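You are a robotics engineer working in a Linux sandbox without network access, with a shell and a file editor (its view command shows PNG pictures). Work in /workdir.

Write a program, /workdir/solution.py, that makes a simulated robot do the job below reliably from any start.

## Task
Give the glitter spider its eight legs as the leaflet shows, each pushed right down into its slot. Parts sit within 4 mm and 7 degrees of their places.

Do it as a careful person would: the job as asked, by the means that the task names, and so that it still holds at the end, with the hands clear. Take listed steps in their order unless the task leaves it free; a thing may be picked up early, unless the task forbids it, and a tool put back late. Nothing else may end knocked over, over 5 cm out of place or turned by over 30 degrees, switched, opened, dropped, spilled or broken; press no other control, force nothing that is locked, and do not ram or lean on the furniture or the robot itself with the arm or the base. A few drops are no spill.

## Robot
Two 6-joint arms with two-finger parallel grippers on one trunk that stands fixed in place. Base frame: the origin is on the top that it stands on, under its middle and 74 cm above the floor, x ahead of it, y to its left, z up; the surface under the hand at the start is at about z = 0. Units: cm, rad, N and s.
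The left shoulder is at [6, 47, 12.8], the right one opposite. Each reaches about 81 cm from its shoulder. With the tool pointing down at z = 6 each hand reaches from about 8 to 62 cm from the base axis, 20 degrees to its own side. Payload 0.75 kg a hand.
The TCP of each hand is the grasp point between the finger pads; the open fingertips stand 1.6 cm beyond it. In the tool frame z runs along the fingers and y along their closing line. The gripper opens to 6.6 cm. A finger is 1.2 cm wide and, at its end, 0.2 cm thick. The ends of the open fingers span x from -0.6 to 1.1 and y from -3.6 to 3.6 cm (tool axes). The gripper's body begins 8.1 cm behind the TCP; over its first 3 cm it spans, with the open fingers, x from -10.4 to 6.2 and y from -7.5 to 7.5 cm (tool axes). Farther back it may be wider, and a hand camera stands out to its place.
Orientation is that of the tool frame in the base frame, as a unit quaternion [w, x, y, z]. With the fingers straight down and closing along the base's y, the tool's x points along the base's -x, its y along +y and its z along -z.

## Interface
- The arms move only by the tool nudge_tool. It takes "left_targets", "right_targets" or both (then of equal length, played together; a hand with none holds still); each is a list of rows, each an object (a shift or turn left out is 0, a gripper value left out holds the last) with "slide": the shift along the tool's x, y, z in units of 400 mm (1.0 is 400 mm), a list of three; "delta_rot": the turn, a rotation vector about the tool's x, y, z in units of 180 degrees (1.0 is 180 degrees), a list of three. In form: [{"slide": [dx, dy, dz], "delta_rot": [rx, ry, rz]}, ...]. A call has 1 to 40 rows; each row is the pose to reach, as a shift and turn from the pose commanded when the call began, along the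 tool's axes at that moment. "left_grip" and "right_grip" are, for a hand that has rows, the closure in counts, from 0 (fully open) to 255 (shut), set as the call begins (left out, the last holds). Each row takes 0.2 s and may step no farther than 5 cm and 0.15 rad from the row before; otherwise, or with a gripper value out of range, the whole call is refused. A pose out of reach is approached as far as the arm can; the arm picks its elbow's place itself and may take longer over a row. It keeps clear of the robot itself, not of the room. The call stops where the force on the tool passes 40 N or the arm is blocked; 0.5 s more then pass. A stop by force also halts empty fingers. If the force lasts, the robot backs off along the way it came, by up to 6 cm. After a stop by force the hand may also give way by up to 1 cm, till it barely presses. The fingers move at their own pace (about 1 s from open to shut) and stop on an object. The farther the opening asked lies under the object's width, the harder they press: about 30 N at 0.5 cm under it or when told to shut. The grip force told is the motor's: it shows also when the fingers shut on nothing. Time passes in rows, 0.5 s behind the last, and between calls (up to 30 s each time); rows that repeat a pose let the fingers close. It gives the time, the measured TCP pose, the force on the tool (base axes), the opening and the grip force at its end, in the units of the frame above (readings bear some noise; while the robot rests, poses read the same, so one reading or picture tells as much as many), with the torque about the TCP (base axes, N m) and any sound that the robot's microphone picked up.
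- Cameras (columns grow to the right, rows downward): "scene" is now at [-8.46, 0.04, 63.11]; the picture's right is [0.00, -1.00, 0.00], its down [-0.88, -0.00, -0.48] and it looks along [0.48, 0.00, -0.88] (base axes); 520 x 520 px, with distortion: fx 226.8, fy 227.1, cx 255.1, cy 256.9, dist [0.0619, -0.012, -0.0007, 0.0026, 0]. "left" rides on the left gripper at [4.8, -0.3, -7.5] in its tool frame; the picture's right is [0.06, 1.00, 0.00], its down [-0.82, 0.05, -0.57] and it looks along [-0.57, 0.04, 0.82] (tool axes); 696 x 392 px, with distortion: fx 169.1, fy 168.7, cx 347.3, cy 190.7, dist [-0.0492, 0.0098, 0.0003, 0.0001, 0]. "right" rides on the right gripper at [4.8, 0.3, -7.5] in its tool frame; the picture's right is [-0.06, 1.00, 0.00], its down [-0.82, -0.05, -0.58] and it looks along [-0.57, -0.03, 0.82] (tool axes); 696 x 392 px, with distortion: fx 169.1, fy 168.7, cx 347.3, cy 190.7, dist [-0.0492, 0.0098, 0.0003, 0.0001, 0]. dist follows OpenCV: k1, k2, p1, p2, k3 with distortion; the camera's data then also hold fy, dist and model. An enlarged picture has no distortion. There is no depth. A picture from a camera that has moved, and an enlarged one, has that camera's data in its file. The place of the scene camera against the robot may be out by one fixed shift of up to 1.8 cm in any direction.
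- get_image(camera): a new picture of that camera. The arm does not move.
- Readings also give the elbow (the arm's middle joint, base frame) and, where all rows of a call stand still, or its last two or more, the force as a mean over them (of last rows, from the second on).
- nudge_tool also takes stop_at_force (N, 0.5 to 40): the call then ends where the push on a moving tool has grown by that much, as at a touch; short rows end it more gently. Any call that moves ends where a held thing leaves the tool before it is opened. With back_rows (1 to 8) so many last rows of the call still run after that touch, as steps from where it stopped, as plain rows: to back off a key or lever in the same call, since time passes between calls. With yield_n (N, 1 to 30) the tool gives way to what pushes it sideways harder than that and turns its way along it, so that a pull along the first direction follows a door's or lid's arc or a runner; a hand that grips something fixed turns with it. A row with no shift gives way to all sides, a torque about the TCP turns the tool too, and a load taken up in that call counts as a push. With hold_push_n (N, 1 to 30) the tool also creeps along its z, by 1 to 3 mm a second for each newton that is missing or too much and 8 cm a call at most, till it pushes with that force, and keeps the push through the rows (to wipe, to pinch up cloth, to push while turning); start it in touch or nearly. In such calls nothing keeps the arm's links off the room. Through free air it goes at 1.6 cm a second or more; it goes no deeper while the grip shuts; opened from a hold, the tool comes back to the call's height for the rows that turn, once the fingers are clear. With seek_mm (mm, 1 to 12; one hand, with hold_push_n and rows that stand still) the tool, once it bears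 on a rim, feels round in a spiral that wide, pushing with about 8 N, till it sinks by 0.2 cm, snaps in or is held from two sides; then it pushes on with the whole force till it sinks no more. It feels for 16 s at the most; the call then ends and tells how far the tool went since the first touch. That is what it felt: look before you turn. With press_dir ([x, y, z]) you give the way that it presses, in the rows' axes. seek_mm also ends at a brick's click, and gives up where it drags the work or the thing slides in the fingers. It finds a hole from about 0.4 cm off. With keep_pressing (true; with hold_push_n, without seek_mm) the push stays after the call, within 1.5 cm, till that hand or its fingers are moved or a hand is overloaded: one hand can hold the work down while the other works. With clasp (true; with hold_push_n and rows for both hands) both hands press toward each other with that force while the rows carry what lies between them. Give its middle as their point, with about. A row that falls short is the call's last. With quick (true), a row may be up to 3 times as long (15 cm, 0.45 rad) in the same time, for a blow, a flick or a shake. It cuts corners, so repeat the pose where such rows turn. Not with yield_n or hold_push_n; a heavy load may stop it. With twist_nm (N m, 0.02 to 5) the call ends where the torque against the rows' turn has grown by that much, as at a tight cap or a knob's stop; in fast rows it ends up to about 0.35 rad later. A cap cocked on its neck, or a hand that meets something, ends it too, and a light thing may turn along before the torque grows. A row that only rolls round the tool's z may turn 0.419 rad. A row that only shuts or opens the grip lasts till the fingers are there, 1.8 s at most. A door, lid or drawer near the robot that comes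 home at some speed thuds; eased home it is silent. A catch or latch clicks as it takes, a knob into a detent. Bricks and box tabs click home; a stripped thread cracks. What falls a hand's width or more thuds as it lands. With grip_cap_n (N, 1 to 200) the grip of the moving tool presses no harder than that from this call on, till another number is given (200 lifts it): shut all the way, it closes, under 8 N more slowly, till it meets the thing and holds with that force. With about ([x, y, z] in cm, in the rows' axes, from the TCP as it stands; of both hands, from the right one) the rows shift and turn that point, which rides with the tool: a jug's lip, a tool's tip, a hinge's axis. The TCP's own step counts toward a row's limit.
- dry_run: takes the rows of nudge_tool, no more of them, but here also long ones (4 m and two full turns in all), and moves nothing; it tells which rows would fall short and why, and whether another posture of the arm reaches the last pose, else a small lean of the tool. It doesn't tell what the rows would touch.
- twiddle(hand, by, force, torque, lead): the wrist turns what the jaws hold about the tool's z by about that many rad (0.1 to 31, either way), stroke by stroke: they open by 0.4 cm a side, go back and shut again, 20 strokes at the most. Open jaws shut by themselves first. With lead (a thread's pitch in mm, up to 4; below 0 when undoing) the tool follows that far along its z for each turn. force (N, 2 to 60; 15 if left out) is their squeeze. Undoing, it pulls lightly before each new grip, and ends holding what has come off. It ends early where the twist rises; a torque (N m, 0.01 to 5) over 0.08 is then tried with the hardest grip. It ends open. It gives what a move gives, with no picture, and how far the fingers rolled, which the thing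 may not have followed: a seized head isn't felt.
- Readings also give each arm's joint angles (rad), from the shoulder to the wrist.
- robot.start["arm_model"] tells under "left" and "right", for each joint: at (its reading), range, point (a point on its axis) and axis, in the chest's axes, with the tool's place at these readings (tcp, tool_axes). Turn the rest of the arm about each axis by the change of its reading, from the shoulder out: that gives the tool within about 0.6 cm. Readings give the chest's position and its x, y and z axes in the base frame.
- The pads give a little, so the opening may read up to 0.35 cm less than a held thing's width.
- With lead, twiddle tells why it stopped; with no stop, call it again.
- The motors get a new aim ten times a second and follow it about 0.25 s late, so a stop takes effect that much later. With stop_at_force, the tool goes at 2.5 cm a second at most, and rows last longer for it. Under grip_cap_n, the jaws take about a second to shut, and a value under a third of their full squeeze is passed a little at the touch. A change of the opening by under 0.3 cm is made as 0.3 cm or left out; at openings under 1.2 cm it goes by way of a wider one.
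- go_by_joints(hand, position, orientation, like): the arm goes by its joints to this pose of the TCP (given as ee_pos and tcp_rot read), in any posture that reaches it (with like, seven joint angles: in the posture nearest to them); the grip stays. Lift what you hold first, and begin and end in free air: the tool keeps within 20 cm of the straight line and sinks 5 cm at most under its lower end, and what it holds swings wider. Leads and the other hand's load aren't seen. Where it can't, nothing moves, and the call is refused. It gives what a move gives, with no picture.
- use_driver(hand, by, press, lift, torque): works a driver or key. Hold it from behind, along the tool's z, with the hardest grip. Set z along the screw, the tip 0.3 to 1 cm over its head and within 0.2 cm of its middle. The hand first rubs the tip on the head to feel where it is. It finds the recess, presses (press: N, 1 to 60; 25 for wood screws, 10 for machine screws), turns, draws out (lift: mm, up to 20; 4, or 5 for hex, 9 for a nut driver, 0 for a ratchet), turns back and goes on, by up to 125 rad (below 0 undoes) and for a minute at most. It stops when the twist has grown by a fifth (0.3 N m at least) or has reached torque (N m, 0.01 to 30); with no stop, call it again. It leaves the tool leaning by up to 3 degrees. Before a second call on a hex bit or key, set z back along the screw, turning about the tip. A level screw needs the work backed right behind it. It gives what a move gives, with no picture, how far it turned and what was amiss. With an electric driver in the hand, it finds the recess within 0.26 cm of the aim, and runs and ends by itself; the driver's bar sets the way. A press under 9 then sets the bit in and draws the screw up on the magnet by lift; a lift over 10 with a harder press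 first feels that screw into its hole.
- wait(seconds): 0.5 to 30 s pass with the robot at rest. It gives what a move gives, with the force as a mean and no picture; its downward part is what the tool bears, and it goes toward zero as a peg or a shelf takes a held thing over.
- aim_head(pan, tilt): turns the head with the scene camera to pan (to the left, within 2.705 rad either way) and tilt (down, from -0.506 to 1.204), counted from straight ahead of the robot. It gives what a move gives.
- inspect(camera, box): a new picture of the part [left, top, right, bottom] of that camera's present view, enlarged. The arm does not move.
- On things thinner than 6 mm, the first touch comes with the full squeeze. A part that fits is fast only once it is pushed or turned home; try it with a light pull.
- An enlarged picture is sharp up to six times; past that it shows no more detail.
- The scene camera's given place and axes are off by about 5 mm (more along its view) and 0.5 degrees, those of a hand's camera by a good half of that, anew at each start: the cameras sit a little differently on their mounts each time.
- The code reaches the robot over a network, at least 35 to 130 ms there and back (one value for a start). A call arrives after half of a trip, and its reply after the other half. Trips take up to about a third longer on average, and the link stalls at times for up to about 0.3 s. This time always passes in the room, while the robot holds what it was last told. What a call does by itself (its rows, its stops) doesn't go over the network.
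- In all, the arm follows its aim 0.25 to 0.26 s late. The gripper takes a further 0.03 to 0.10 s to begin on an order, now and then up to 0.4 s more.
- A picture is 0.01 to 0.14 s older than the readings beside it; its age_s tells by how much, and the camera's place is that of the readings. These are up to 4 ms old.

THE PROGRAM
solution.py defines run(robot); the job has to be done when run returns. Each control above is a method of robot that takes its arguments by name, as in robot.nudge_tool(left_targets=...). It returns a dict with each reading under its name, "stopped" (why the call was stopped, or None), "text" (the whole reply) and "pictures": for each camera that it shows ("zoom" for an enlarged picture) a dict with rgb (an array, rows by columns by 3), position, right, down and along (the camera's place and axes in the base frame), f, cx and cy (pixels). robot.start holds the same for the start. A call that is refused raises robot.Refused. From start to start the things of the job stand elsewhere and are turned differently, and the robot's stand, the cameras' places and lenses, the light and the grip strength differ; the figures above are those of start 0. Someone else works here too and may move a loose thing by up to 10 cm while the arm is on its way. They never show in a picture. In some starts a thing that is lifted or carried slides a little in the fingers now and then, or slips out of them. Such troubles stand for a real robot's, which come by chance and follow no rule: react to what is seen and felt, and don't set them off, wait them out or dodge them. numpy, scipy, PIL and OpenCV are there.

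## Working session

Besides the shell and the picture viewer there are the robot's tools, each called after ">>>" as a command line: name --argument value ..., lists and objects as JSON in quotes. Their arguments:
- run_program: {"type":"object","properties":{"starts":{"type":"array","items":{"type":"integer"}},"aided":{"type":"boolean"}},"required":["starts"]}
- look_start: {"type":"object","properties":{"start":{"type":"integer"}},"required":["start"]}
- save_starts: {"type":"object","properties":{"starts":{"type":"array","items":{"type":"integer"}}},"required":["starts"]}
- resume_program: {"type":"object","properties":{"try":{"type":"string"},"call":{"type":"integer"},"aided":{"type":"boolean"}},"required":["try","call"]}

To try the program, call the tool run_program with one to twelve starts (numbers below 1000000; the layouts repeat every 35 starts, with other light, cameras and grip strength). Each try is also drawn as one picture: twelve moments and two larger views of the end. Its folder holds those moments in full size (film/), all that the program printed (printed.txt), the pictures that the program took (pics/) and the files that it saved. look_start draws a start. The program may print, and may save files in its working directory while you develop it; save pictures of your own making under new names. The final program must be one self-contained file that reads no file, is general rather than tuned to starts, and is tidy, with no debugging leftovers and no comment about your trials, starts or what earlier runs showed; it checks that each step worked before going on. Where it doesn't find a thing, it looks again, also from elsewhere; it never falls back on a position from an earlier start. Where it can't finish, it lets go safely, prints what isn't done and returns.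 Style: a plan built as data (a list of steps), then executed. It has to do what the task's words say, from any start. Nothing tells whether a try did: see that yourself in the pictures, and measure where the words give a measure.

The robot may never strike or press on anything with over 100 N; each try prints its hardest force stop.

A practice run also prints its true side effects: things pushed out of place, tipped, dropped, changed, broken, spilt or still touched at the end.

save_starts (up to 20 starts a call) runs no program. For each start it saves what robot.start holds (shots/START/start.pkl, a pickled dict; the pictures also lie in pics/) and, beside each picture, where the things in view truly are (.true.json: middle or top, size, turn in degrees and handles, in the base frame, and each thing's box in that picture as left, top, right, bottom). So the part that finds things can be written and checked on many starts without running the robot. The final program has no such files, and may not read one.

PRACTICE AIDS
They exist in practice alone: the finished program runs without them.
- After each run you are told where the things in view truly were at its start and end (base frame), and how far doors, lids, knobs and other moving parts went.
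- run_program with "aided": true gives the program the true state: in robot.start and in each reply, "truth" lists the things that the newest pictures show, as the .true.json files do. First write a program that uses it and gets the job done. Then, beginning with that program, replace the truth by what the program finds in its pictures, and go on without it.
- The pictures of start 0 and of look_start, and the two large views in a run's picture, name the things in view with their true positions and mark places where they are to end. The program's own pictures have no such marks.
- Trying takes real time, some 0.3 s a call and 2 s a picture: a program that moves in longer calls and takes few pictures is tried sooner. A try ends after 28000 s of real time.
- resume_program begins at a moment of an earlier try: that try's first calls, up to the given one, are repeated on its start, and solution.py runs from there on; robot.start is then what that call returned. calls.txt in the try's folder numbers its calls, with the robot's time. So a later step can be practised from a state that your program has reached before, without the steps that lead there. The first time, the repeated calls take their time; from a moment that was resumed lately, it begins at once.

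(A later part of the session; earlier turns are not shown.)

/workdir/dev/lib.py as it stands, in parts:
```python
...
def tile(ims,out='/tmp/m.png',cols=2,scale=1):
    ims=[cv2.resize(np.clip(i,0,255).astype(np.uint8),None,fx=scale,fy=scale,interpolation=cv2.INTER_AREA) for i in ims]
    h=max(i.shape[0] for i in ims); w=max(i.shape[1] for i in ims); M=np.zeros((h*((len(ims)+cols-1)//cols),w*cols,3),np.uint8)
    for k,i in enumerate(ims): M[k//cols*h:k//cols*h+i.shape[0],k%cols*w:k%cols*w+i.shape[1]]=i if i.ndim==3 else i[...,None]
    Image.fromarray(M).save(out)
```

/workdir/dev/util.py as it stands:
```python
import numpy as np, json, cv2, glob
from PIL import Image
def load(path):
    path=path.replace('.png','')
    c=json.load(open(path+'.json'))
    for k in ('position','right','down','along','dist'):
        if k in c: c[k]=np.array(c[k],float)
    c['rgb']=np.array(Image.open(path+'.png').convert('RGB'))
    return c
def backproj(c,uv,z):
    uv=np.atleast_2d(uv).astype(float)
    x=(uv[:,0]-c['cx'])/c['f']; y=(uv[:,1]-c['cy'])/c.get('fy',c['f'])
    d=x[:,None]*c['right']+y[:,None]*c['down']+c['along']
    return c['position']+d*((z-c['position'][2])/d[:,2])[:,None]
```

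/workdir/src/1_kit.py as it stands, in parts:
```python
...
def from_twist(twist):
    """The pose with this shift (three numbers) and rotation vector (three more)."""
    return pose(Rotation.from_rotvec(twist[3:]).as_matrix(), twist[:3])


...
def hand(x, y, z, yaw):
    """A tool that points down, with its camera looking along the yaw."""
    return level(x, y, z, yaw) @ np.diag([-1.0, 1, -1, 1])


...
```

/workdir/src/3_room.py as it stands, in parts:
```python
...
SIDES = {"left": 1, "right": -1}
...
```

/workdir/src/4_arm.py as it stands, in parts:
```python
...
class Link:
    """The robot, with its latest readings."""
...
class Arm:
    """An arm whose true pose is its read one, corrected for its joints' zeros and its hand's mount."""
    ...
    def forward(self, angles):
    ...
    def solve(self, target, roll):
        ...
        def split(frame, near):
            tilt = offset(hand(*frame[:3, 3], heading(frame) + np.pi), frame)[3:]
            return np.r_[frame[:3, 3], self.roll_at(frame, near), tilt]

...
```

```bash
cd /workdir; sed -n '/add_leg/,$p' runs/013_start36/dbg.txt | cut -c1-200 | head -90
```

```text
[83] == add_leg Slot(name='rear left', bearing=2.443460952792061, kind='long')
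[87] scene body 0.99 307 0.91
[87] survey [ 22.6   2.1 122.6] true [22.7  2.6] 123 shift [ 0.1  0.2 -1.8] l(27,-17,-111) l(38,-22,-111) l(36,27,95) s(24,25,94) s(30,26,95) s(33,-20,-110) l(42,27,95) s(44,-24,-111) t=158
[87] ease 3.34
[91] sight leg 2.5 146 0.91 [-3.8  5.4  2.5  2.4 -0.2  1.4]
[93] sight leg 0.5 141 0.92 [-0.2 -0.9  1.6 -0.5  0.6 -0.2]
[95] sight leg 0.3 107 0.9 [-0.2 -0.4  0.1 -0.3  0.6 -0.3]
[97] at leg [ 0.2 -0.7 -0.2  0.1  0.  -0.1]
[104] sight load 181 0.68 [-0.  -0.8  1.   0.2 -0.9  0.8] [-0.1 -0.2  2.2  0.3 -0.9  0.9]
[106] sight body 3 330 0.98 [ 2.6  3.9 -0.9 -0.4  0.1 -0.3]
[108] sight body 1 271 0.83 [ 0.2 -0.6  0.9  0.3  0.7  0.3]
[110] sight load 168 0.67 [-0.8  0.1 -0.8 -0.2  3.7 -0.5] [-0.9 -0.1  1.4  0.1  2.8  0.4]
[113] sight body 0.2 236 0.8 [ 0.2 -0.1  0.3  0.5 -0.6 -0.1]
[113]   hover [ 1.9 -0.3 40.8  1.  -0.5 -0.4]
[114]   hover [-2.  -0.2 39.7  0.3 -0.1  0.2]
[115]   hover [-1.  -0.3 36.4 -0.  -0.1  0.1]
[116]   hover [ 1.6  1.7 33.6  0.2 -0.5  0.2]
[117]   hover [ 0.5  2.  29.4  0.1 -0.1  0.2]
[118]   hover [-1.4  1.2 24.6  0.1  0.1  0.1]
[119]   hover [-1.4  1.  24.4 -0.   0.1  0.1]
[120]   hover [-1.4  0.1 23.4 -0.2  0.2  0.1]
[122]   down [ 1.5  0.7 21.6  0.  -0.4 -0. ] [ 0.  -0.2  1.3]
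[123]   down [ 1.7  0.7 21.3  0.3 -0.6 -0.2] [ 1.  -2.7  9.4]
[124]   down [ 1.5  0.7 21.3  0.3 -0.4 -0.2] [-0.2  1.8  7.8]
[125]   down [ 1.5  0.8 21.3  0.4 -0.3 -0.2] [-0.7  3.1 12.1]
[126]   up [-1.7 -0.4 16.9 -0.1  0.8 -0. ] [ 0.9 -0.9  0.3]
[129] sight body 3 330 0.98 [ 2.8 -0.3 -1.2 -0.8 -0.1 -1.5]
[131] sight body 1 281 0.88 [ 0.6 -0.5  0.7  0.2  0.1  0.2]
[133] sight load 193 0.73 [-0.1  0.1  0.4  0.3 -0.7 -0.2] [-1.  -0.   1.8  0.4  2.1  0.2]
[136] sight body 0.2 240 0.79 [ 0.1 -0.1  0.4  0.6 -0.3 -0. ]
[136]   hover [-0.  -2.5 43.2  0.7  0.2 -0.3]
[137]   hover [-0.4 -3.  35.4 -0.   0.5 -0.3]
[138]   hover [ 2.6  1.5 33.6  0.3 -0.4 -0.1]
[139]   hover [ 1.2  0.8 29.4  0.2 -0.3 -0.1]
[140]   hover [-1.4  1.  25.2  0.   0.   0.2]
[141]   hover [-1.7  0.9 24.3 -0.2  0.2  0.2]
[142]   hover [-1.5  0.4 24.1 -0.2  0.2 -0. ]
[143]   hover [-0.   0.8 22.6 -0.1 -0.1  0. ]
[144]   down [ 0.9  1.6 21.8  0.  -0.3  0.1] [0.8 0.5 3.3]
[145]   down [-0.2  1.2 20.1  0.2 -0.1  0.4] [ 0.4 -0.1  4.7]
[146]   down [-1.4  0.  12.6 -0.1  0.4  0.2] [-0.1  0.2  1.1]
[147]   down [-0.6  0.6  9.5  0.1  0.3  0.3] [ 0.8 -0.6  1.2]
[148]   down [-0.9  0.6  3.1 -0.1  0.5  0.3] [0.6 0.5 1.6]
[149]   down [-0.6  0.5  2.2 -0.1  0.5  0.2] [-0.6  1.6 10.6]
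[150]   down [-0.   0.8  2.1  0.2  0.1  0.2] [-0.5  4.6 14.7]
[151]   down [ 0.2  0.9  2.   0.3 -0.2  0.3] [-0.6  5.4 18.1]
[152]   down [ 0.5  1.   2.   0.4 -0.6  0.3] [-2.7  8.6 23.2]
[153]   up [ 0.5  0.9  2.   0.4 -0.4  0.4] [-2.2  6.6 11.2]
[154]   up [ 0.2  0.7  2.   0.3 -0.2  0.3] [-0.4  3.1  5.2]
[155]   up [-0.4  0.2  2.   0.1 -0.   0.3] [0.  3.2 2.4]
[160] sight body 1 260 0.87 [ 0.2  0.1 -0.7 -0.6  0.   0.1]
[161] seat rear left 134 0.89 [ 0.6 -0.1  4.  -0.1  0.7  0.3]
[161] == add_leg Slot(name='rear right', bearing=-2.443460952792061, kind='long')
[167] scene body 0.99 274 0.9
[167] survey [ 22.5   2.4 121.3] true [22.6  3. ] 121 shift [ 0.1  0.2 -1.8] l(42,27,95) l(38,-22,-111) l(27,-17,-111) s(29,26,95) s(23,26,94) s(33,-20,-110) s(44,-24,-111) t=293
[167] ease 3.23
[171] sight leg 2.5 119 0.89 [-2.6 -0.4 -3.3 -0.9  0.5 -0.6]
[173] sight leg 0.5 94 0.93 [ 0.   0.2 -0.2  0.1  0.2  0.4]
[175] sight leg 0.3 148 1.0 [-0.5 -0.2  0.8 -0.2  0.1 -0.4]
[176] at leg [-1.2  1.3  1.3  0.2 -0.   0.2]
[183] sight load 183 0.66 [ 0.   0.9 -0.4 -0.4 -0.  -0.6] [-1.4  0.1  1.8 -0.2  0.  -0.5]
[185] sight body 3 297 0.99 [-2.4 -3.1 -0.6 -0.3 -0.2 -0.3]
[187] sight body 1 268 0.96 [ 0.4 -0.8  0.7  0.2  0.1 -0.1]
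[189] sight load 173 0.68 [-0.1  0.  -0.9  0.3  0.7  0.3] [-1.5  0.1  0.9  0.1  0.7 -0.2]
[192] sight body 0.2 266 0.97 [ 0.5  0.2  0.2  0.3 -0.1  0.1]
[192]   hover [ 0.2 -0.1 35.9  0.4  0.2  0. ]
[193]   hover [ 1.5 -0.1 35.7  0.5 -0.2 -0.2]
[194]   hover [ 1.4 -1.2 35.2  0.1 -0.1 -0.3]
[195]   hover [ 1.4  0.3 31.3  0.2 -0.2 -0.3]
[196]   hover [-0.5  1.3 26.   0.1  0.2 -0.2]
[197]   hover [-0.5  1.1 25.7  0.1  0.2 -0.2]
[198]   hover [ 1.1 -0.  23.6 -0.2 -0.3  0.2]
[199]   hover [ 0.1  0.2 23.  -0.2 -0.3  0.3]
[200]   down [-1.5  0.1 18.5  0.1  0.   0.2] [1.4 3.3 0.8]
[201]   down [-1.  -0.2 14.7  0.1  0.   0.2] [0.9 2.8 1.2]
[202]   down [-1.4  0.  12.7  0.2  0.   0.2] [ 0.  -0.5  1. ]
[203]   down [-1.4  0.7 10.8  0.4  0.1  0.2] [0.1 0.3 1.2]
[204]   down [-1.1  0.6  5.4  0.4  0.1  0.2] [-0.4 -0.4  1.2]
[205]   down [-0.9  1.   1.3  0.6  0.1  0.3] [0.3 0.9 5.2]
[206]   down [-0.6  1.5  0.8  0.7  0.1  0.1] [ 0.5 -0.4 12.5]
[207]   down [-0.5  1.6  0.6  0.9 -0.1  0.2] [-0.6 -1.6 16. ]
[208]   down [-0.6  1.9  0.5  1.1 -0.   0.2] [-2.2 -8.5 20.3]
[209]   up [-0.5  1.6  0.5  1.1 -0.   0.2] [-1.4 -5.5  8.4]
[210]   up [-0.4  1.3  0.6  0.8 -0.1  0.2] [-1.4 -3.3  5.1]
[211]   up [-0.5  0.6  0.5  0.7  0.   0.1] [-1.6 -4.8  2.4]
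[216] sight body 1 253 0.96 [-0.3  0.2 -0.2  0.  -0.  -0. ]
[217] seat rear right 97 0.96 [-0.4 -0.1  0.9 -0.1  0.3  0.2]
[217] == add_leg Slot(name='third left', bearing=1.8675022996339325, kind='short')
[223] scene body 0.96 242 0.91
[223] survey [ 22.5   2.5 121.3] true [22.6  3. ] 121 shift [ 0.1  0.2 -1.8] l(42,27,95) l(27,-18,-112) s(44,-24,-111) s(23,26,95) s(29,26,94) s(32,-20,-110) t=404
```

```bash
cd /workdir; sed -n '/third left/,$p' runs/013_start36/dbg.txt | cut -c1-160 | tail -n +4 | head -52; grep -n -B6 -A6 SETBACK runs/013_start36/dbg.txt | head -16 | cut -c1-200
```

```text
[223] ease 3.22
[227] sight leg 2.5 105 0.76 [-6.6 -2.9 -2.3 -0.7  8.6 -1.6]
[229] sight leg 0.5 95 0.73 [-1.9 -1.   3.4 -1.2 -1.3 -0.4]
[231] sight leg 0.3 99 0.8 [ 6.3  0.1  3.9 -0.1 -1.6  0.1]
[232] at leg [ 0.7  0.5 -1.3 -0.1  0.6 -0.3]
[239] sight load 106 0.65 [-16.4   1.2  -4.2  -0.2  25.   -0.5] [-16.2   0.2  -5.4  -0.3  24.7  -0.7]
[242] sight body 3 106 0.82 [-2.3 -2.2 -1.4  1.   0.  -0.3]
[244] sight body 1 103 0.79 [ 0.1 -1.1  1.5  0.   0.4  0.1]
[246] sight load 195 0.92 [ 0.  -0.2  3.  -0.3  3.7  0.2] [-14.9   0.1  -2.6  -0.5  28.4  -0.5]
[249] sight body 0.2 105 0.81 [ 0.2 -0.   0.2 -0.  -0.  -0. ]
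[249]   hover [-0.3 -0.2 60.6 -0.5  2.7  0.1]
[250]   hover [ 2.5  0.6 53.9 -0.3  1.6  0.2]
[251]   hover [ 4.6  0.2 52.7 -0.4  1.   0.4]
[252]   hover [ 5.4 -0.4 47.7 -0.3  0.4  0.3]
[253]   hover [ 4.2 -0.5 43.2 -0.3  0.2  0.3]
[254]   hover [ 1.   0.1 38.2 -0.2  0.2  0.2]
[255]   hover [ 0.1 -0.2 32.5 -0.1  0.  -0. ]
[256]   hover [-1.1 -0.4 28.   0.   0.  -0.1]
[258]   down [ 0.1  1.1 13.2  0.4 -0.7 -0.3] [ 4.1 11.7  1.1]
[259]   down [ 0.   0.8  8.2  0.4 -0.7 -0.2] [3.1 9.6 0.1]
[260]   down [-0.   1.   2.8  0.5 -0.7 -0.2] [ 3.4 10.5  0.9]
[261]   down [-0.   0.9  2.3  0.4 -0.7 -0.2] [0.3 5.7 2.2]
[262]   down [-0.2  0.9  2.2  0.3 -0.4 -0.1] [2.7 7.  6.8]
[263]   down [-0.5  0.9  2.   0.3  0.1 -0.2] [ 1.7  4.8 10.4]
[264]   down [-0.6  0.6  2.1  0.   0.3  0. ] [ 1.6  4.1 13.1]
[265]   down [-0.6  0.5  2.  -0.1  0.5  0. ] [ 1.2  2.7 17. ]
[266]   down [-0.7  0.1  1.9 -0.3  0.8  0.2] [-0.7 -2.7 18.4]
[267]   down [-1.  -0.3  1.9 -0.6  1.   0.3] [-0.8  1.6 23.2]
[268]   up [-1.  -0.1  1.9 -0.4  0.8  0.4] [-0.5 -0.7 14.4]
[269]   up [-0.9  0.   2.  -0.4  0.7  0.4] [-0.4 -1.9  6.9]
[270]   up [-0.6  0.4  2.  -0.3  0.5  0.6] [-4.1 -6.2  4. ]
[275] sight body 1 21 0.14 [ 1.7  9.2  2.2 -2.9 -2.   1.3]
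[275] SETBACK the right hand does not see the body where it was
[281] scene body 0.9 203 0.89
[281] survey [ 22.1   2.  124.9] true [22.3  2.6] 125 shift [ 0.1  0.2 -1.8] l(41,27,95) l(26,-17,-112) s(23,26,94) s(29,26,95) s(32,-20,-111) t=532
[281] ease 2.95
7-[11] sight body 0.3 320 0.95 [-0.1 -0.   0.4  0.3 -0.  -0. ]
8-[13] sight body 1.5 335 1.0 [-1.   4.8 -0.1  0.5  0.2 -0.1]
9-[15] sight body 1.5 303 0.9 [ 0.2 -0.2  0.2 -0.1 -0.1  0.1]
10-[15] calibrated left 0.53 [-0.2 -0.  -0.   2.8 -0.2  3.2] [-0.3 -0.2  0. ] [ 2.9  3.4  0.   0.   0.  -0.1]
11-[18] scene body 1.0 296 0.88
12-[22] sight body 2 308 0.92 [-0.5 -1.   0.9  0.2  0.3  0.1]
13:[24] SETBACK the left arm was stopped: stopped in row 9 (left hand): the force on the tool changed by as much as was asked; the commanded pose now lies on the row's line, as far along as the tool g
14-[30] scene body 0.98 300 0.89
15-[30] survey [ 40.    9.6 129.7] true [40.4 10.2] 130 shift [-0.4  0.2 -1.8] l(37,-22,-110) l(26,-17,-111) s(23,25,95) l(35,26,95) l(41,27,95) s(32,-20,-111) s(29,26,95) s(43,-24,-111) t=53
16-[30] ease -9.22
17-[30] slide left 4.5 [ 40.    9.6 129.7] [ 22.5   2.  122.2]
18-[34] sight body 2 309 0.92 [-1.  -0.7  0.3  0.3  0.1  0.1]
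19-[43] held 4.51
--
157-[266]   down [-0.7  0.1  1.9 -0.3  0.8  0.2] [-0.7 -2.7 18.4]
158-[267]   down [-1.  -0.3  1.9 -0.6  1.   0.3] [-0.8  1.6 23.2]
```

```bash
cd /workdir/runs/013_start36; ls film | head -20; sed -n 20,30p calls.txt | cut -c1-200; ls pics | grep png | tr '\n' ' '; python3 - <<'E'
import json
L=[json.loads(l) for l in open('log.jsonl')]
for l in L[18:27]+L[230:238]:
    if l['name']=='nudge_tool':
        h='left' if 'left_targets' in l['args'] else 'right'; r=l['r']; print(l['n'],r['clock'],r[h+'_ee_pos'],r[h+'_wrist_force'],r[h+'_moment'],r[h+'_width'])
    elif l.get('truth'): print(l['n'],[(t['centre'],t['yaw']) for t in l['truth'] if 'body' in t['name']])
for n in (223,227,229,231,238,239,246):
    print(n,[(t['centre'],t['yaw'],t['tilt']) for t in L[n-1]['truth'] or [] if 'short' in t['name'] and t['centre'][1]<10])
E
```

```text
00_0s.png
01_21s.png
02_38s.png
03_66s.png
04_90s.png
05_118s.png
06_141s.png
07_175s.png
08_218s.png
09_271s.png
10_321s.png
11_383s.png
20 30.2 s nudge_tool
21 31.6 s nudge_tool
22 31.7 s inspect
23 33.0 s nudge_tool
24 35.6 s nudge_tool
25 37.6 s nudge_tool
26 40.0 s nudge_tool
27 40.1 s inspect
28 40.2 s inspect
29 40.3 s inspect
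30 40.5 s inspect
000_left.png 000_right.png 000_scene.png 005_scene.png 006_zoom.png 007_zoom.png 008_zoom.png 009_zoom.png 012_zoom.png 013_zoom.png 015_zoom.png 018_zoom.png 022_zoom.png 027_zoom.png 033_zoom.png 034_zoom.png 035_zoom.png 036_zoom.png 041_zoom.png 064_zoom.png 065_zoom.png 066_zoom.png 067_zoom.png 070_zoom.png 071_zoom.png 073_zoom.png 076_zoom.png 079_zoom.png 083_zoom.png 084_zoom.png 085_zoom.png 086_zoom.png 087_zoom.png 090_zoom.png 091_zoom.png 093_zoom.png 096_zoom.png 099_zoom.png 102_zoom.png 104_zoom.png 105_zoom.png 106_zoom.png 107_zoom.png 112_zoom.png 114_zoom.png 117_zoom.png 126_zoom.png 127_zoom.png 129_zoom.png 132_zoom.png 133_zoom.png 134_zoom.png 137_zoom.png 155_zoom.png 157_zoom.png 158_zoom.png 159_zoom.png 163_zoom.png 189_zoom.png 190_zoom.png 194_zoom.png 195_zoom.png 196_zoom.png 197_zoom.png 202_zoom.png 204_zoom.png 206_zoom.png 214_zoom.png 215_zoom.png 217_zoom.png 219_zoom.png 220_zoom.png 221_zoom.png 224_zoom.png 250_zoom.png 251_zoom.png 254_zoom.png 255_zoom.png 256_zoom.png 257_zoom.png 262_zoom.png 264_zoom.png 266_zoom.png 274_zoom.png 275_zoom.png 278_zoom.png 281_zoom.png 282_zoom.png 283_zoom.png 286_zoom.png 313_zoom.png 317_zoom.png 318_zoom.png 319_zoom.png 320_zoom.png 19 27.4 [24.11, 36.84, 27.45] [1.9, -1.3, 1.7] [-0.01, -0.02, -0.06] 6.59
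20 30.2 [36.56, 11.96, 20.08] [-2.0, 3.9, -1.6] [-0.05, -0.02, 0.05] 6.59
21 31.6 [36.31, 10.74, 12.2] [1.7, -0.5, 1.9] [0.07, 0.01, 0.04] 6.59
22 [([38.9, 3.3, 3.4], -159.0)]
23 33.0 [35.94, 11.12, 7.71] [0.4, -0.6, 1.6] [0.05, -0.03, 0.07] 6.59
24 35.6 [35.93, 11.09, 4.49] [-1.4, -0.1, 2.0] [-0.02, -0.1, 0.0] 6.59
25 37.6 [35.93, 11.08, 19.79] [-1.7, 1.3, -1.7] [0.01, -0.05, -0.04] 6.59
26 40.0 [24.58, 36.72, 27.21] [2.5, -0.6, 1.5] [0.0, -0.05, 0.01] 6.59
27 [([41.8, 8.6, 3.4], -140.0)]
231 [([23.7, 1.2, 3.4], -149.0)]
232 318.8 [42.9, -24.82, 8.07] [0.2, -0.3, 1.6] [0.0, 0.02, 0.02] 2.78
233 320.0 [42.91, -24.91, 8.03] [-0.2, 0.4, 2.7] [0.0, 0.01, 0.08] 0.68
234 321.4 [42.59, -25.14, 8.07] [-0.7, -1.5, -1.5] [0.02, -0.09, 0.0] 0.68
235 323.4 [42.73, -25.04, 9.64] [-1.0, -1.4, -2.7] [-0.03, -0.04, 0.0] 0.68
236 325.2 [43.01, -24.92, 11.06] [0.9, 0.7, -2.0] [0.0, 0.02, 0.03] 0.68
237 326.8 [42.79, -25.01, 20.37] [0.5, -0.2, -2.0] [0.02, -0.02, 0.0] 0.68
238 [([23.7, 1.2, 3.4], -149.0)]
223 [([30.7, -22.8, 5.9], -111.0, 1), ([41.9, -27.2, 5.9], -111.0, 1)]
227 [([30.7, -22.8, 5.9], -111.0, 1), ([41.9, -27.2, 5.9], -111.0, 1)]
229 [([30.7, -22.8, 5.9], -111.0, 1), ([41.9, -27.2, 5.9], -111.0, 1)]
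231 [([30.7, -22.8, 5.9], -111.0, 1), ([41.9, -27.2, 5.9], -111.0, 1)]
238 [([30.5, -22.9, 5.9], -112.0, 1), ([42.1, -26.3, 16.3], -114.0, 34)]
239 [([30.5, -22.9, 5.9], -112.0, 1), ([42.1, -26.3, 16.3], -114.0, 34)]
246 [([30.5, -22.9, 5.9], -112.0, 1), ([18.0, -2.5, 11.6], -131.0, 2)]
```

```bash
cd /workdir
cat >> dev/lib.py <<'E'
def pics_of(d):
    L=[json.loads(l) for l in open(d+'/log.jsonl')]; fs=sorted(glob.glob(d+'/pics/*.png'),key=lambda f:int(f.split('/')[-1].split('_')[0]))[3:]
    ns=[l['n'] for l in L if l['name'] in ('inspect','get_image')]
    return L,dict(zip(ns,fs))
E
cd dev; python3 - <<'E'
from lib import *
L,P=pics_of('/workdir/runs/013_start36')
tile([np.array(Image.open(P[n]).convert('RGB'))*1.2 for n in (227,231,238,239,249,275)],cols=3,scale=.6)
E
```

```text
(no output)
```

View /tmp/m.png

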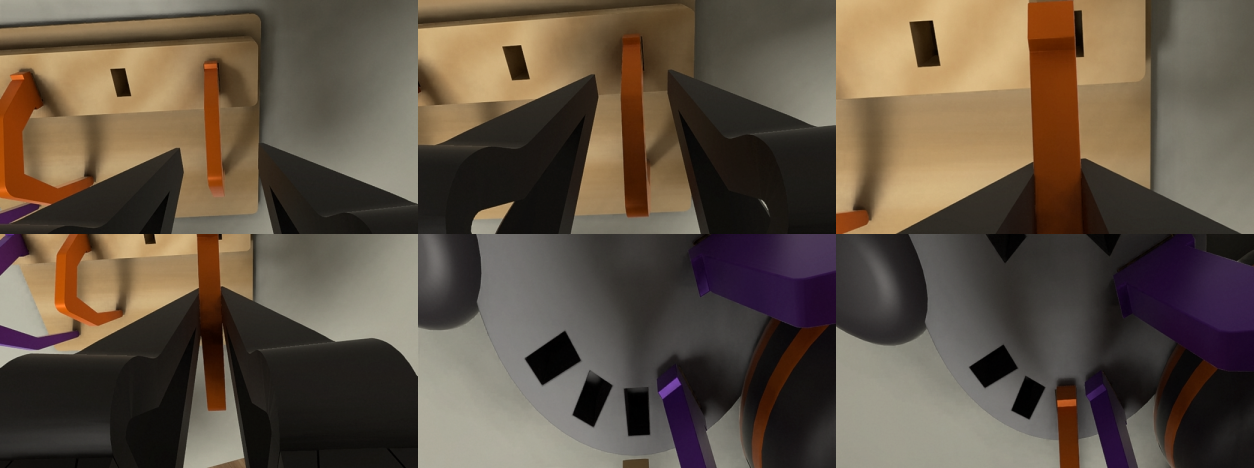

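```bash
cd /workdir/dev; cat > b6.py <<'E'
from lib import *
import pickle
class R: pass
r=R(); r.start=pickle.load(open('/workdir/shots/1/start.pkl','rb'))
L,P=pics_of('/workdir/runs/013_start36')
np.set_printoptions(precision=1,suppress=True,linewidth=170,formatter={'float':lambda x:'%5.1f'%x})
for side,lo,hi in (('left',111,123),('left',134,146),('right',190,201)):
    side=[h for h in SIDES if h+'_targets' in L[lo-1]['args']][0]
    a=Arm(Link(r),side); J6=a.JOINTS; q=None; lag=np.zeros(6)
    q=np.array([l for l in L[:lo-1] if l['name']=='nudge_tool'][-1]['r'][side+'_joint angles']); print(side,q)
    for l in L[lo-1:hi]:
        if l['name']!='nudge_tool': continue
        t=l['args'][side+'_targets']; tw=np.r_[np.array(t['slide'])*40,np.array(t['delta_rot'])*np.pi]
        dq=(a.solve(a.forward(q)@from_twist(tw),q[6])-q)[J6]; q2=np.array(l['r'][side+'_joint angles']); dm=(q2-q)[J6]; lag+=dq-dm; q=q2
        print(l['n'],dq*1000,dm*1000,lag*1000)
E
python3 b6.py
```

```text
left [  1.3   0.6   0.0   1.0  -0.1   1.6  -0.5]
111 [ -9.5 -89.1 197.1  33.3 -194.9  -3.1] [  0.0 -89.0 193.0  41.0 -195.0  -5.0] [ -9.5  -0.1   4.1  -7.7   0.1   1.9]
112 [-10.3   4.0  19.3  -8.1 -25.8   3.2] [ -7.0   0.0  16.0  -9.0 -23.0  -2.0] [-12.9   3.9   7.4  -6.9  -2.7   7.1]
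114 [ -8.7  13.0  -5.9  12.2   8.3  -4.1] [ -7.0  -2.0   3.0   9.0  11.0   0.0] [-14.6  18.8  -1.4  -3.7  -5.4   3.0]
115 [ -0.5  13.8  -6.5   3.7  -3.5  -4.1] [ -1.0   9.0   0.0   5.0  -7.0  -4.0] [-14.1  23.7  -8.0  -5.0  -1.9   2.9]
116 [  0.8   8.5   2.5  -1.5  -9.7  -0.8] [ -2.0   5.0   0.0   0.0 -14.0  -1.0] [-11.4  27.2  -5.4  -6.4   2.4   3.1]
117 [  1.4   4.5   9.4  -0.9  -4.3  -0.6] [  0.0   7.0   2.0  -2.0   0.0   0.0] [-10.0  24.7   2.0  -5.3  -1.9   2.5]
118 [  1.9   0.6  14.1   1.2 -11.9  -0.9] [  0.0   0.0  18.0   0.0 -14.0   0.0] [ -8.1  25.3  -2.0  -4.1   0.2   1.6]
119 [  2.1   2.4  -3.9   2.8   1.8  -0.6] [  0.0   0.0   0.0   0.0   0.0   0.0] [ -6.0  27.6  -5.9  -1.3   2.0   1.0]
120 [  3.0   1.4  -2.2   0.2  -0.3   1.0] [  0.0   2.0   0.0   4.0   0.0   0.0] [ -3.0  27.0  -8.0  -5.1   1.7   2.0]
121 [  2.0  -0.3   0.7  -1.0  -5.3   0.1] [  0.0   1.0   0.0   0.0  -5.0  -2.0] [ -0.9  25.7  -7.3  -6.1   1.4   4.1]
122 [  1.6   3.5   7.8  -1.7 -11.7  -0.0] [  2.0   0.0   1.0   0.0  -9.0   0.0] [ -1.3  29.2  -0.5  -7.8  -1.3   4.1]
123 [  1.1   3.3   8.1  -3.8  -5.0   2.6] [  1.0  -1.0   6.0  -4.0  -7.0   0.0] [ -1.3  33.5   1.6  -7.6   0.7   6.7]
left [  1.3   0.5   0.0   1.1  -0.0   1.4  -0.5]
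134 [  5.4  13.2  70.2   0.0 -63.2  -7.8] [  9.0  -2.0  80.0  -4.0 -71.0  -2.0] [ -3.6  15.2  -9.8   4.0   7.8  -5.8]
135 [ -4.9  18.4  -4.4   1.9   0.7  -4.5] [  0.0   9.0   7.0   2.0  -4.0  -5.0] [ -8.6  24.6 -21.3   3.9  12.5  -5.3]
137 [-10.6  11.5  -3.4  12.1  -4.9  -7.8] [ -4.0  15.0  -2.0  12.0  -2.0  -9.0] [-15.1  21.1 -22.6   4.0   9.6  -4.0]
138 [ -7.2   3.0  11.3   4.0 -22.7  -1.8] [ -5.0   4.0   0.0   0.0 -21.0  -4.0] [-17.3  20.1 -11.3   7.9   7.9  -1.9]
139 [ -0.8  -0.1  17.2   0.4  -9.3   2.1] [ -2.0   0.0  14.0   0.0  -8.0   0.0] [-16.2  20.0  -8.1   8.4   6.6   0.2]
140 [ -0.2   3.6   9.0  -0.1  -6.7   2.3] [ -1.0   0.0  12.0   0.0  -9.0   0.0] [-15.4  23.6 -11.2   8.3   8.9   2.5]
141 [  3.0   2.2  -2.9   0.3   0.5   0.1] [  0.0   2.0   2.0   0.0   0.0   0.0] [-12.3  23.7 -16.0   8.5   9.4   2.6]
142 [  3.7  -0.1   0.5  -0.9  -4.4   0.9] [  0.0   1.0   0.0   4.0   2.0   0.0] [ -8.7  22.6 -15.6   3.6   3.0   3.5]
143 [  2.7   0.2  -0.2  -1.0  -4.1   2.8] [  0.0   2.0   0.0   0.0  -9.0   0.0] [ -6.0  20.8 -15.8   2.7   7.9   6.3]
144 [  2.8   2.5   9.6  -3.7 -11.3   3.6] [  0.0   0.0   2.0   0.0  -7.0   0.0] [ -3.2  23.4  -8.2  -1.0   3.6   9.9]
145 [  2.7   2.0  10.5  -2.4  -7.8   1.8] [  1.0   0.0   7.0  -6.0  -4.0   6.0] [ -1.5  25.4  -4.7   2.5  -0.1   5.7]
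146 [  1.1   4.8   5.7   1.7  -7.0  -5.5] [  0.0  10.0   8.0   0.0 -10.0   0.0] [ -0.4  20.1  -7.1   4.2   2.9   0.2]
right [  1.2   0.6   0.0   1.0   0.0   1.5   1.5]
190 [ -5.1  -9.9  68.8  -2.6 -66.4   8.8] [ -8.0  -8.0  70.0   4.0 -68.0  -2.0] [  2.9  -1.9  -1.2  -6.6   1.6  10.8]
191 [  2.9   3.7  19.9  -6.5 -23.9  10.3] [  0.0  -2.0  28.0   0.0 -33.0   7.0] [  5.8   3.8  -9.3 -13.1  10.7  14.1]
193 [  2.4  10.7  -2.4  -3.2  -1.3   3.2] [  0.0   0.0   2.0  -6.0  -2.0   4.0] [  8.1  14.5 -13.7 -10.3  11.5  13.3]
194 [  2.1  12.3  -4.9   2.8   0.9  -2.2] [  0.0   0.0   1.0   0.0   4.0   0.0] [ 10.2  26.7 -19.6  -7.5   8.4  11.1]
195 [  2.2  10.3  -1.5   1.9  -6.9  -3.9] [  0.0   9.0   0.0   0.0  -9.0   0.0] [ 12.4  28.1 -21.1  -5.6  10.5   7.2]
196 [  1.4   6.7   5.0   3.5  -7.4  -4.8] [  1.0  10.0  -1.0   6.0  -5.0   0.0] [ 12.8  24.8 -15.1  -8.1   8.1   2.4]
197 [  1.1  -3.5   9.3  -4.1  -4.9  -1.5] [  0.0   0.0   1.0   0.0   0.0   0.0] [ 13.9  21.3  -6.9 -12.2   3.3   1.0]
198 [  1.0  -3.1   7.7  -4.1  -3.6  -1.5] [  2.0   0.0   7.0 -11.0  -6.0  -4.0] [ 12.8  18.2  -6.2  -5.3   5.7   3.5]
199 [ -0.2  -3.9   7.1   4.9  -6.6   2.5] [  2.0   0.0   2.0   0.0  -1.0   0.0] [ 10.6  14.3  -1.1  -0.4   0.1   5.9]
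200 [ -1.8  -1.6  16.7   5.0 -18.4   2.5] [ -2.0   0.0  14.0   9.0 -18.0   0.0] [ 10.8  12.7   1.5  -4.5  -0.3   8.5]
201 [ -2.4   4.5   5.8  -0.2  -8.5   1.5] [  0.0   0.0  14.0   0.0 -15.0   0.0] [  8.4  17.1  -6.7  -4.7   6.2  10.0]
```

```bash
cd /workdir && wc -l src/* && cat src/1_kit.py
```

```text
  122 src/1_kit.py
  327 src/2_see.py
  114 src/3_room.py
  187 src/4_arm.py
  337 src/5_job.py
    8 src/build.py
   27 src/dbg.py
 1122 total
"""Gives the glitter spider its eight legs, in the order of the leaflet.

The scene camera finds the body and the legs. The body is slid to where both arms can work on it,
and each arm learns its own errors by looking at the slots. Each leg is then drawn from its board,
steered into its slot by the hand's camera, pushed home and checked. Units: cm, rad, N.
"""
import itertools
from collections import namedtuple

import cv2
import numpy as np
from scipy.optimize import least_squares
from scipy.spatial.transform import Rotation

DEG = np.pi / 180

# ---------------------------------------------------------------------------------------- the kit

# Body frame: the middle of the slotted top, x toward the head.
BODY_TOP, BODY_RADIUS = 3.0, 4.7
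SLOT_RING, SLOT_LENGTH, SLOT_WIDTH = 3.03, 1.7, 0.9
HEAD, HEAD_RADIUS = np.array([6.35, 0, -0.8]), 2.25
TAIL, TAIL_RADIUS = np.array([-8.7, 0, 0.5]), 4.4

# Each slot's bearing from the head and the leg that the leaflet gives it: long is purple, short orange.
Slot = namedtuple("Slot", "name bearing kind")
SLOTS = [Slot(f"{row} {side}", sign * bearing * DEG, kind)
         for row, bearing, kind in (("rear", 140, "long"), ("third", 107, "short"),
                                    ("second", 73, "short"), ("front", 40, "long"))
         for side, sign in (("left", 1), ("right", -1))]

# Leg frame: on the tab's axis at the underside of the collar, x toward the foot, z up.
LEG_THICKNESS, TAB_DEPTH, BOARD_TOP = 0.8, 2.0, 4.2
ROOT = [(-.98, .9), (-.98, 0), (-.8, 0), (-.8, -1.8), (-.7, -2), (.7, -2), (.8, -1.8), (.8, 0), (1.2, 0), (1.2, .9)]
OUTLINE = {
    "long": np.array(ROOT + [(.96, .9), (2.04, 4.39), (4.94, 6.75), (8.29, 3.28), (10.82, -2.72), (11.1, -2.96),
                             (11.5, -2.85), (11.55, -2.45), (9.31, 3.89), (5.51, 8.41), (5.17, 8.6), (4.78, 8.59),
                             (4.4, 8.32), (.76, 5.22), (-.7, .9)]),
    "short": np.array(ROOT + [(.99, .9), (1.84, 3.13), (3.95, 4.59), (6.5, 2.24), (8.45, -2.75), (8.72, -2.97),
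                              (9.1, -2.9), (9.17, -2.46), (7.56, 2.86), (4.55, 6.2), (4.18, 6.39), (3.75, 6.34),
                              (3.41, 6.09), (.61, 4.05), (-.7, .9)]),
}
SPINE = {"long": np.array([(0, .45), (1.4, 4.8), (4.97, 7.7), (8.8, 3.6), (11.1, -2.4)]),
         "short": np.array([(0, .45), (1.22, 3.6), (3.98, 5.5), (7.03, 2.55), (8.75, -2.4)])}

# A leg somewhere in the room.
Leg = namedtuple("Leg", "kind pose")


# ------------------------------------------------------------------------------------------ poses

def pose(rotation=np.eye(3), position=(0, 0, 0)):
    matrix = np.eye(4)
    matrix[:3, :3], matrix[:3, 3] = rotation, position
    return matrix


def level(x=0.0, y=0.0, z=0.0, yaw=0.0):
    c, s = np.cos(yaw), np.sin(yaw)
    return pose([[c, -s, 0], [s, c, 0], [0, 0, 1]], (x, y, z))


def from_twist(twist):
    """The pose with this shift (three numbers) and rotation vector (three more)."""
    return pose(Rotation.from_rotvec(twist[3:]).as_matrix(), twist[:3])


def inverse(frame):
    return pose(frame[:3, :3].T, -frame[:3, :3].T @ frame[:3, 3])


def offset(frame, other):
    """The twist that leads from one pose to the other, in the axes of the first."""
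    between = inverse(frame) @ other
    return np.r_[between[:3, 3], Rotation.from_matrix(between[:3, :3]).as_rotvec()]


def place(frame, points):
    return np.asarray(points, float) @ frame[:3, :3].T + frame[:3, 3]


def heading(frame):
    return np.arctan2(frame[1, 0], frame[0, 0])


def wrap(angle):
    return (angle + np.pi) % (2 * np.pi) - np.pi


def raised(frame, height):
    return level(z=height) @ frame


def hand(x, y, z, yaw):
    """A tool that points down, with its camera looking along the yaw."""
    return level(x, y, z, yaw) @ np.diag([-1.0, 1, -1, 1])


def seat(slot):
    """A seated leg's pose in the body frame."""
    return level(yaw=slot.bearing) @ level(SLOT_RING)


def upright(profile, y=0.0):
    """Points (x, z) of a leg's side view as points of the leg frame."""
    return np.c_[profile[:, 0], np.full(len(profile), y), profile[:, 1]]


def ring(radius, bearings, z=0.0):
    return np.c_[radius * np.cos(bearings), radius * np.sin(bearings), np.full(len(bearings), z)]


def corners(middle, half):
    return np.array(middle) + np.array(list(itertools.product((-1, 1), repeat=3))) * half


def along(line, count):
    """Evenly spaced points on a polyline."""
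    run = np.r_[0, np.cumsum(np.linalg.norm(np.diff(line, axis=0), axis=1))]
    return np.stack([np.interp(np.linspace(0, run[-1], count), run, column) for column in line.T], 1)
```

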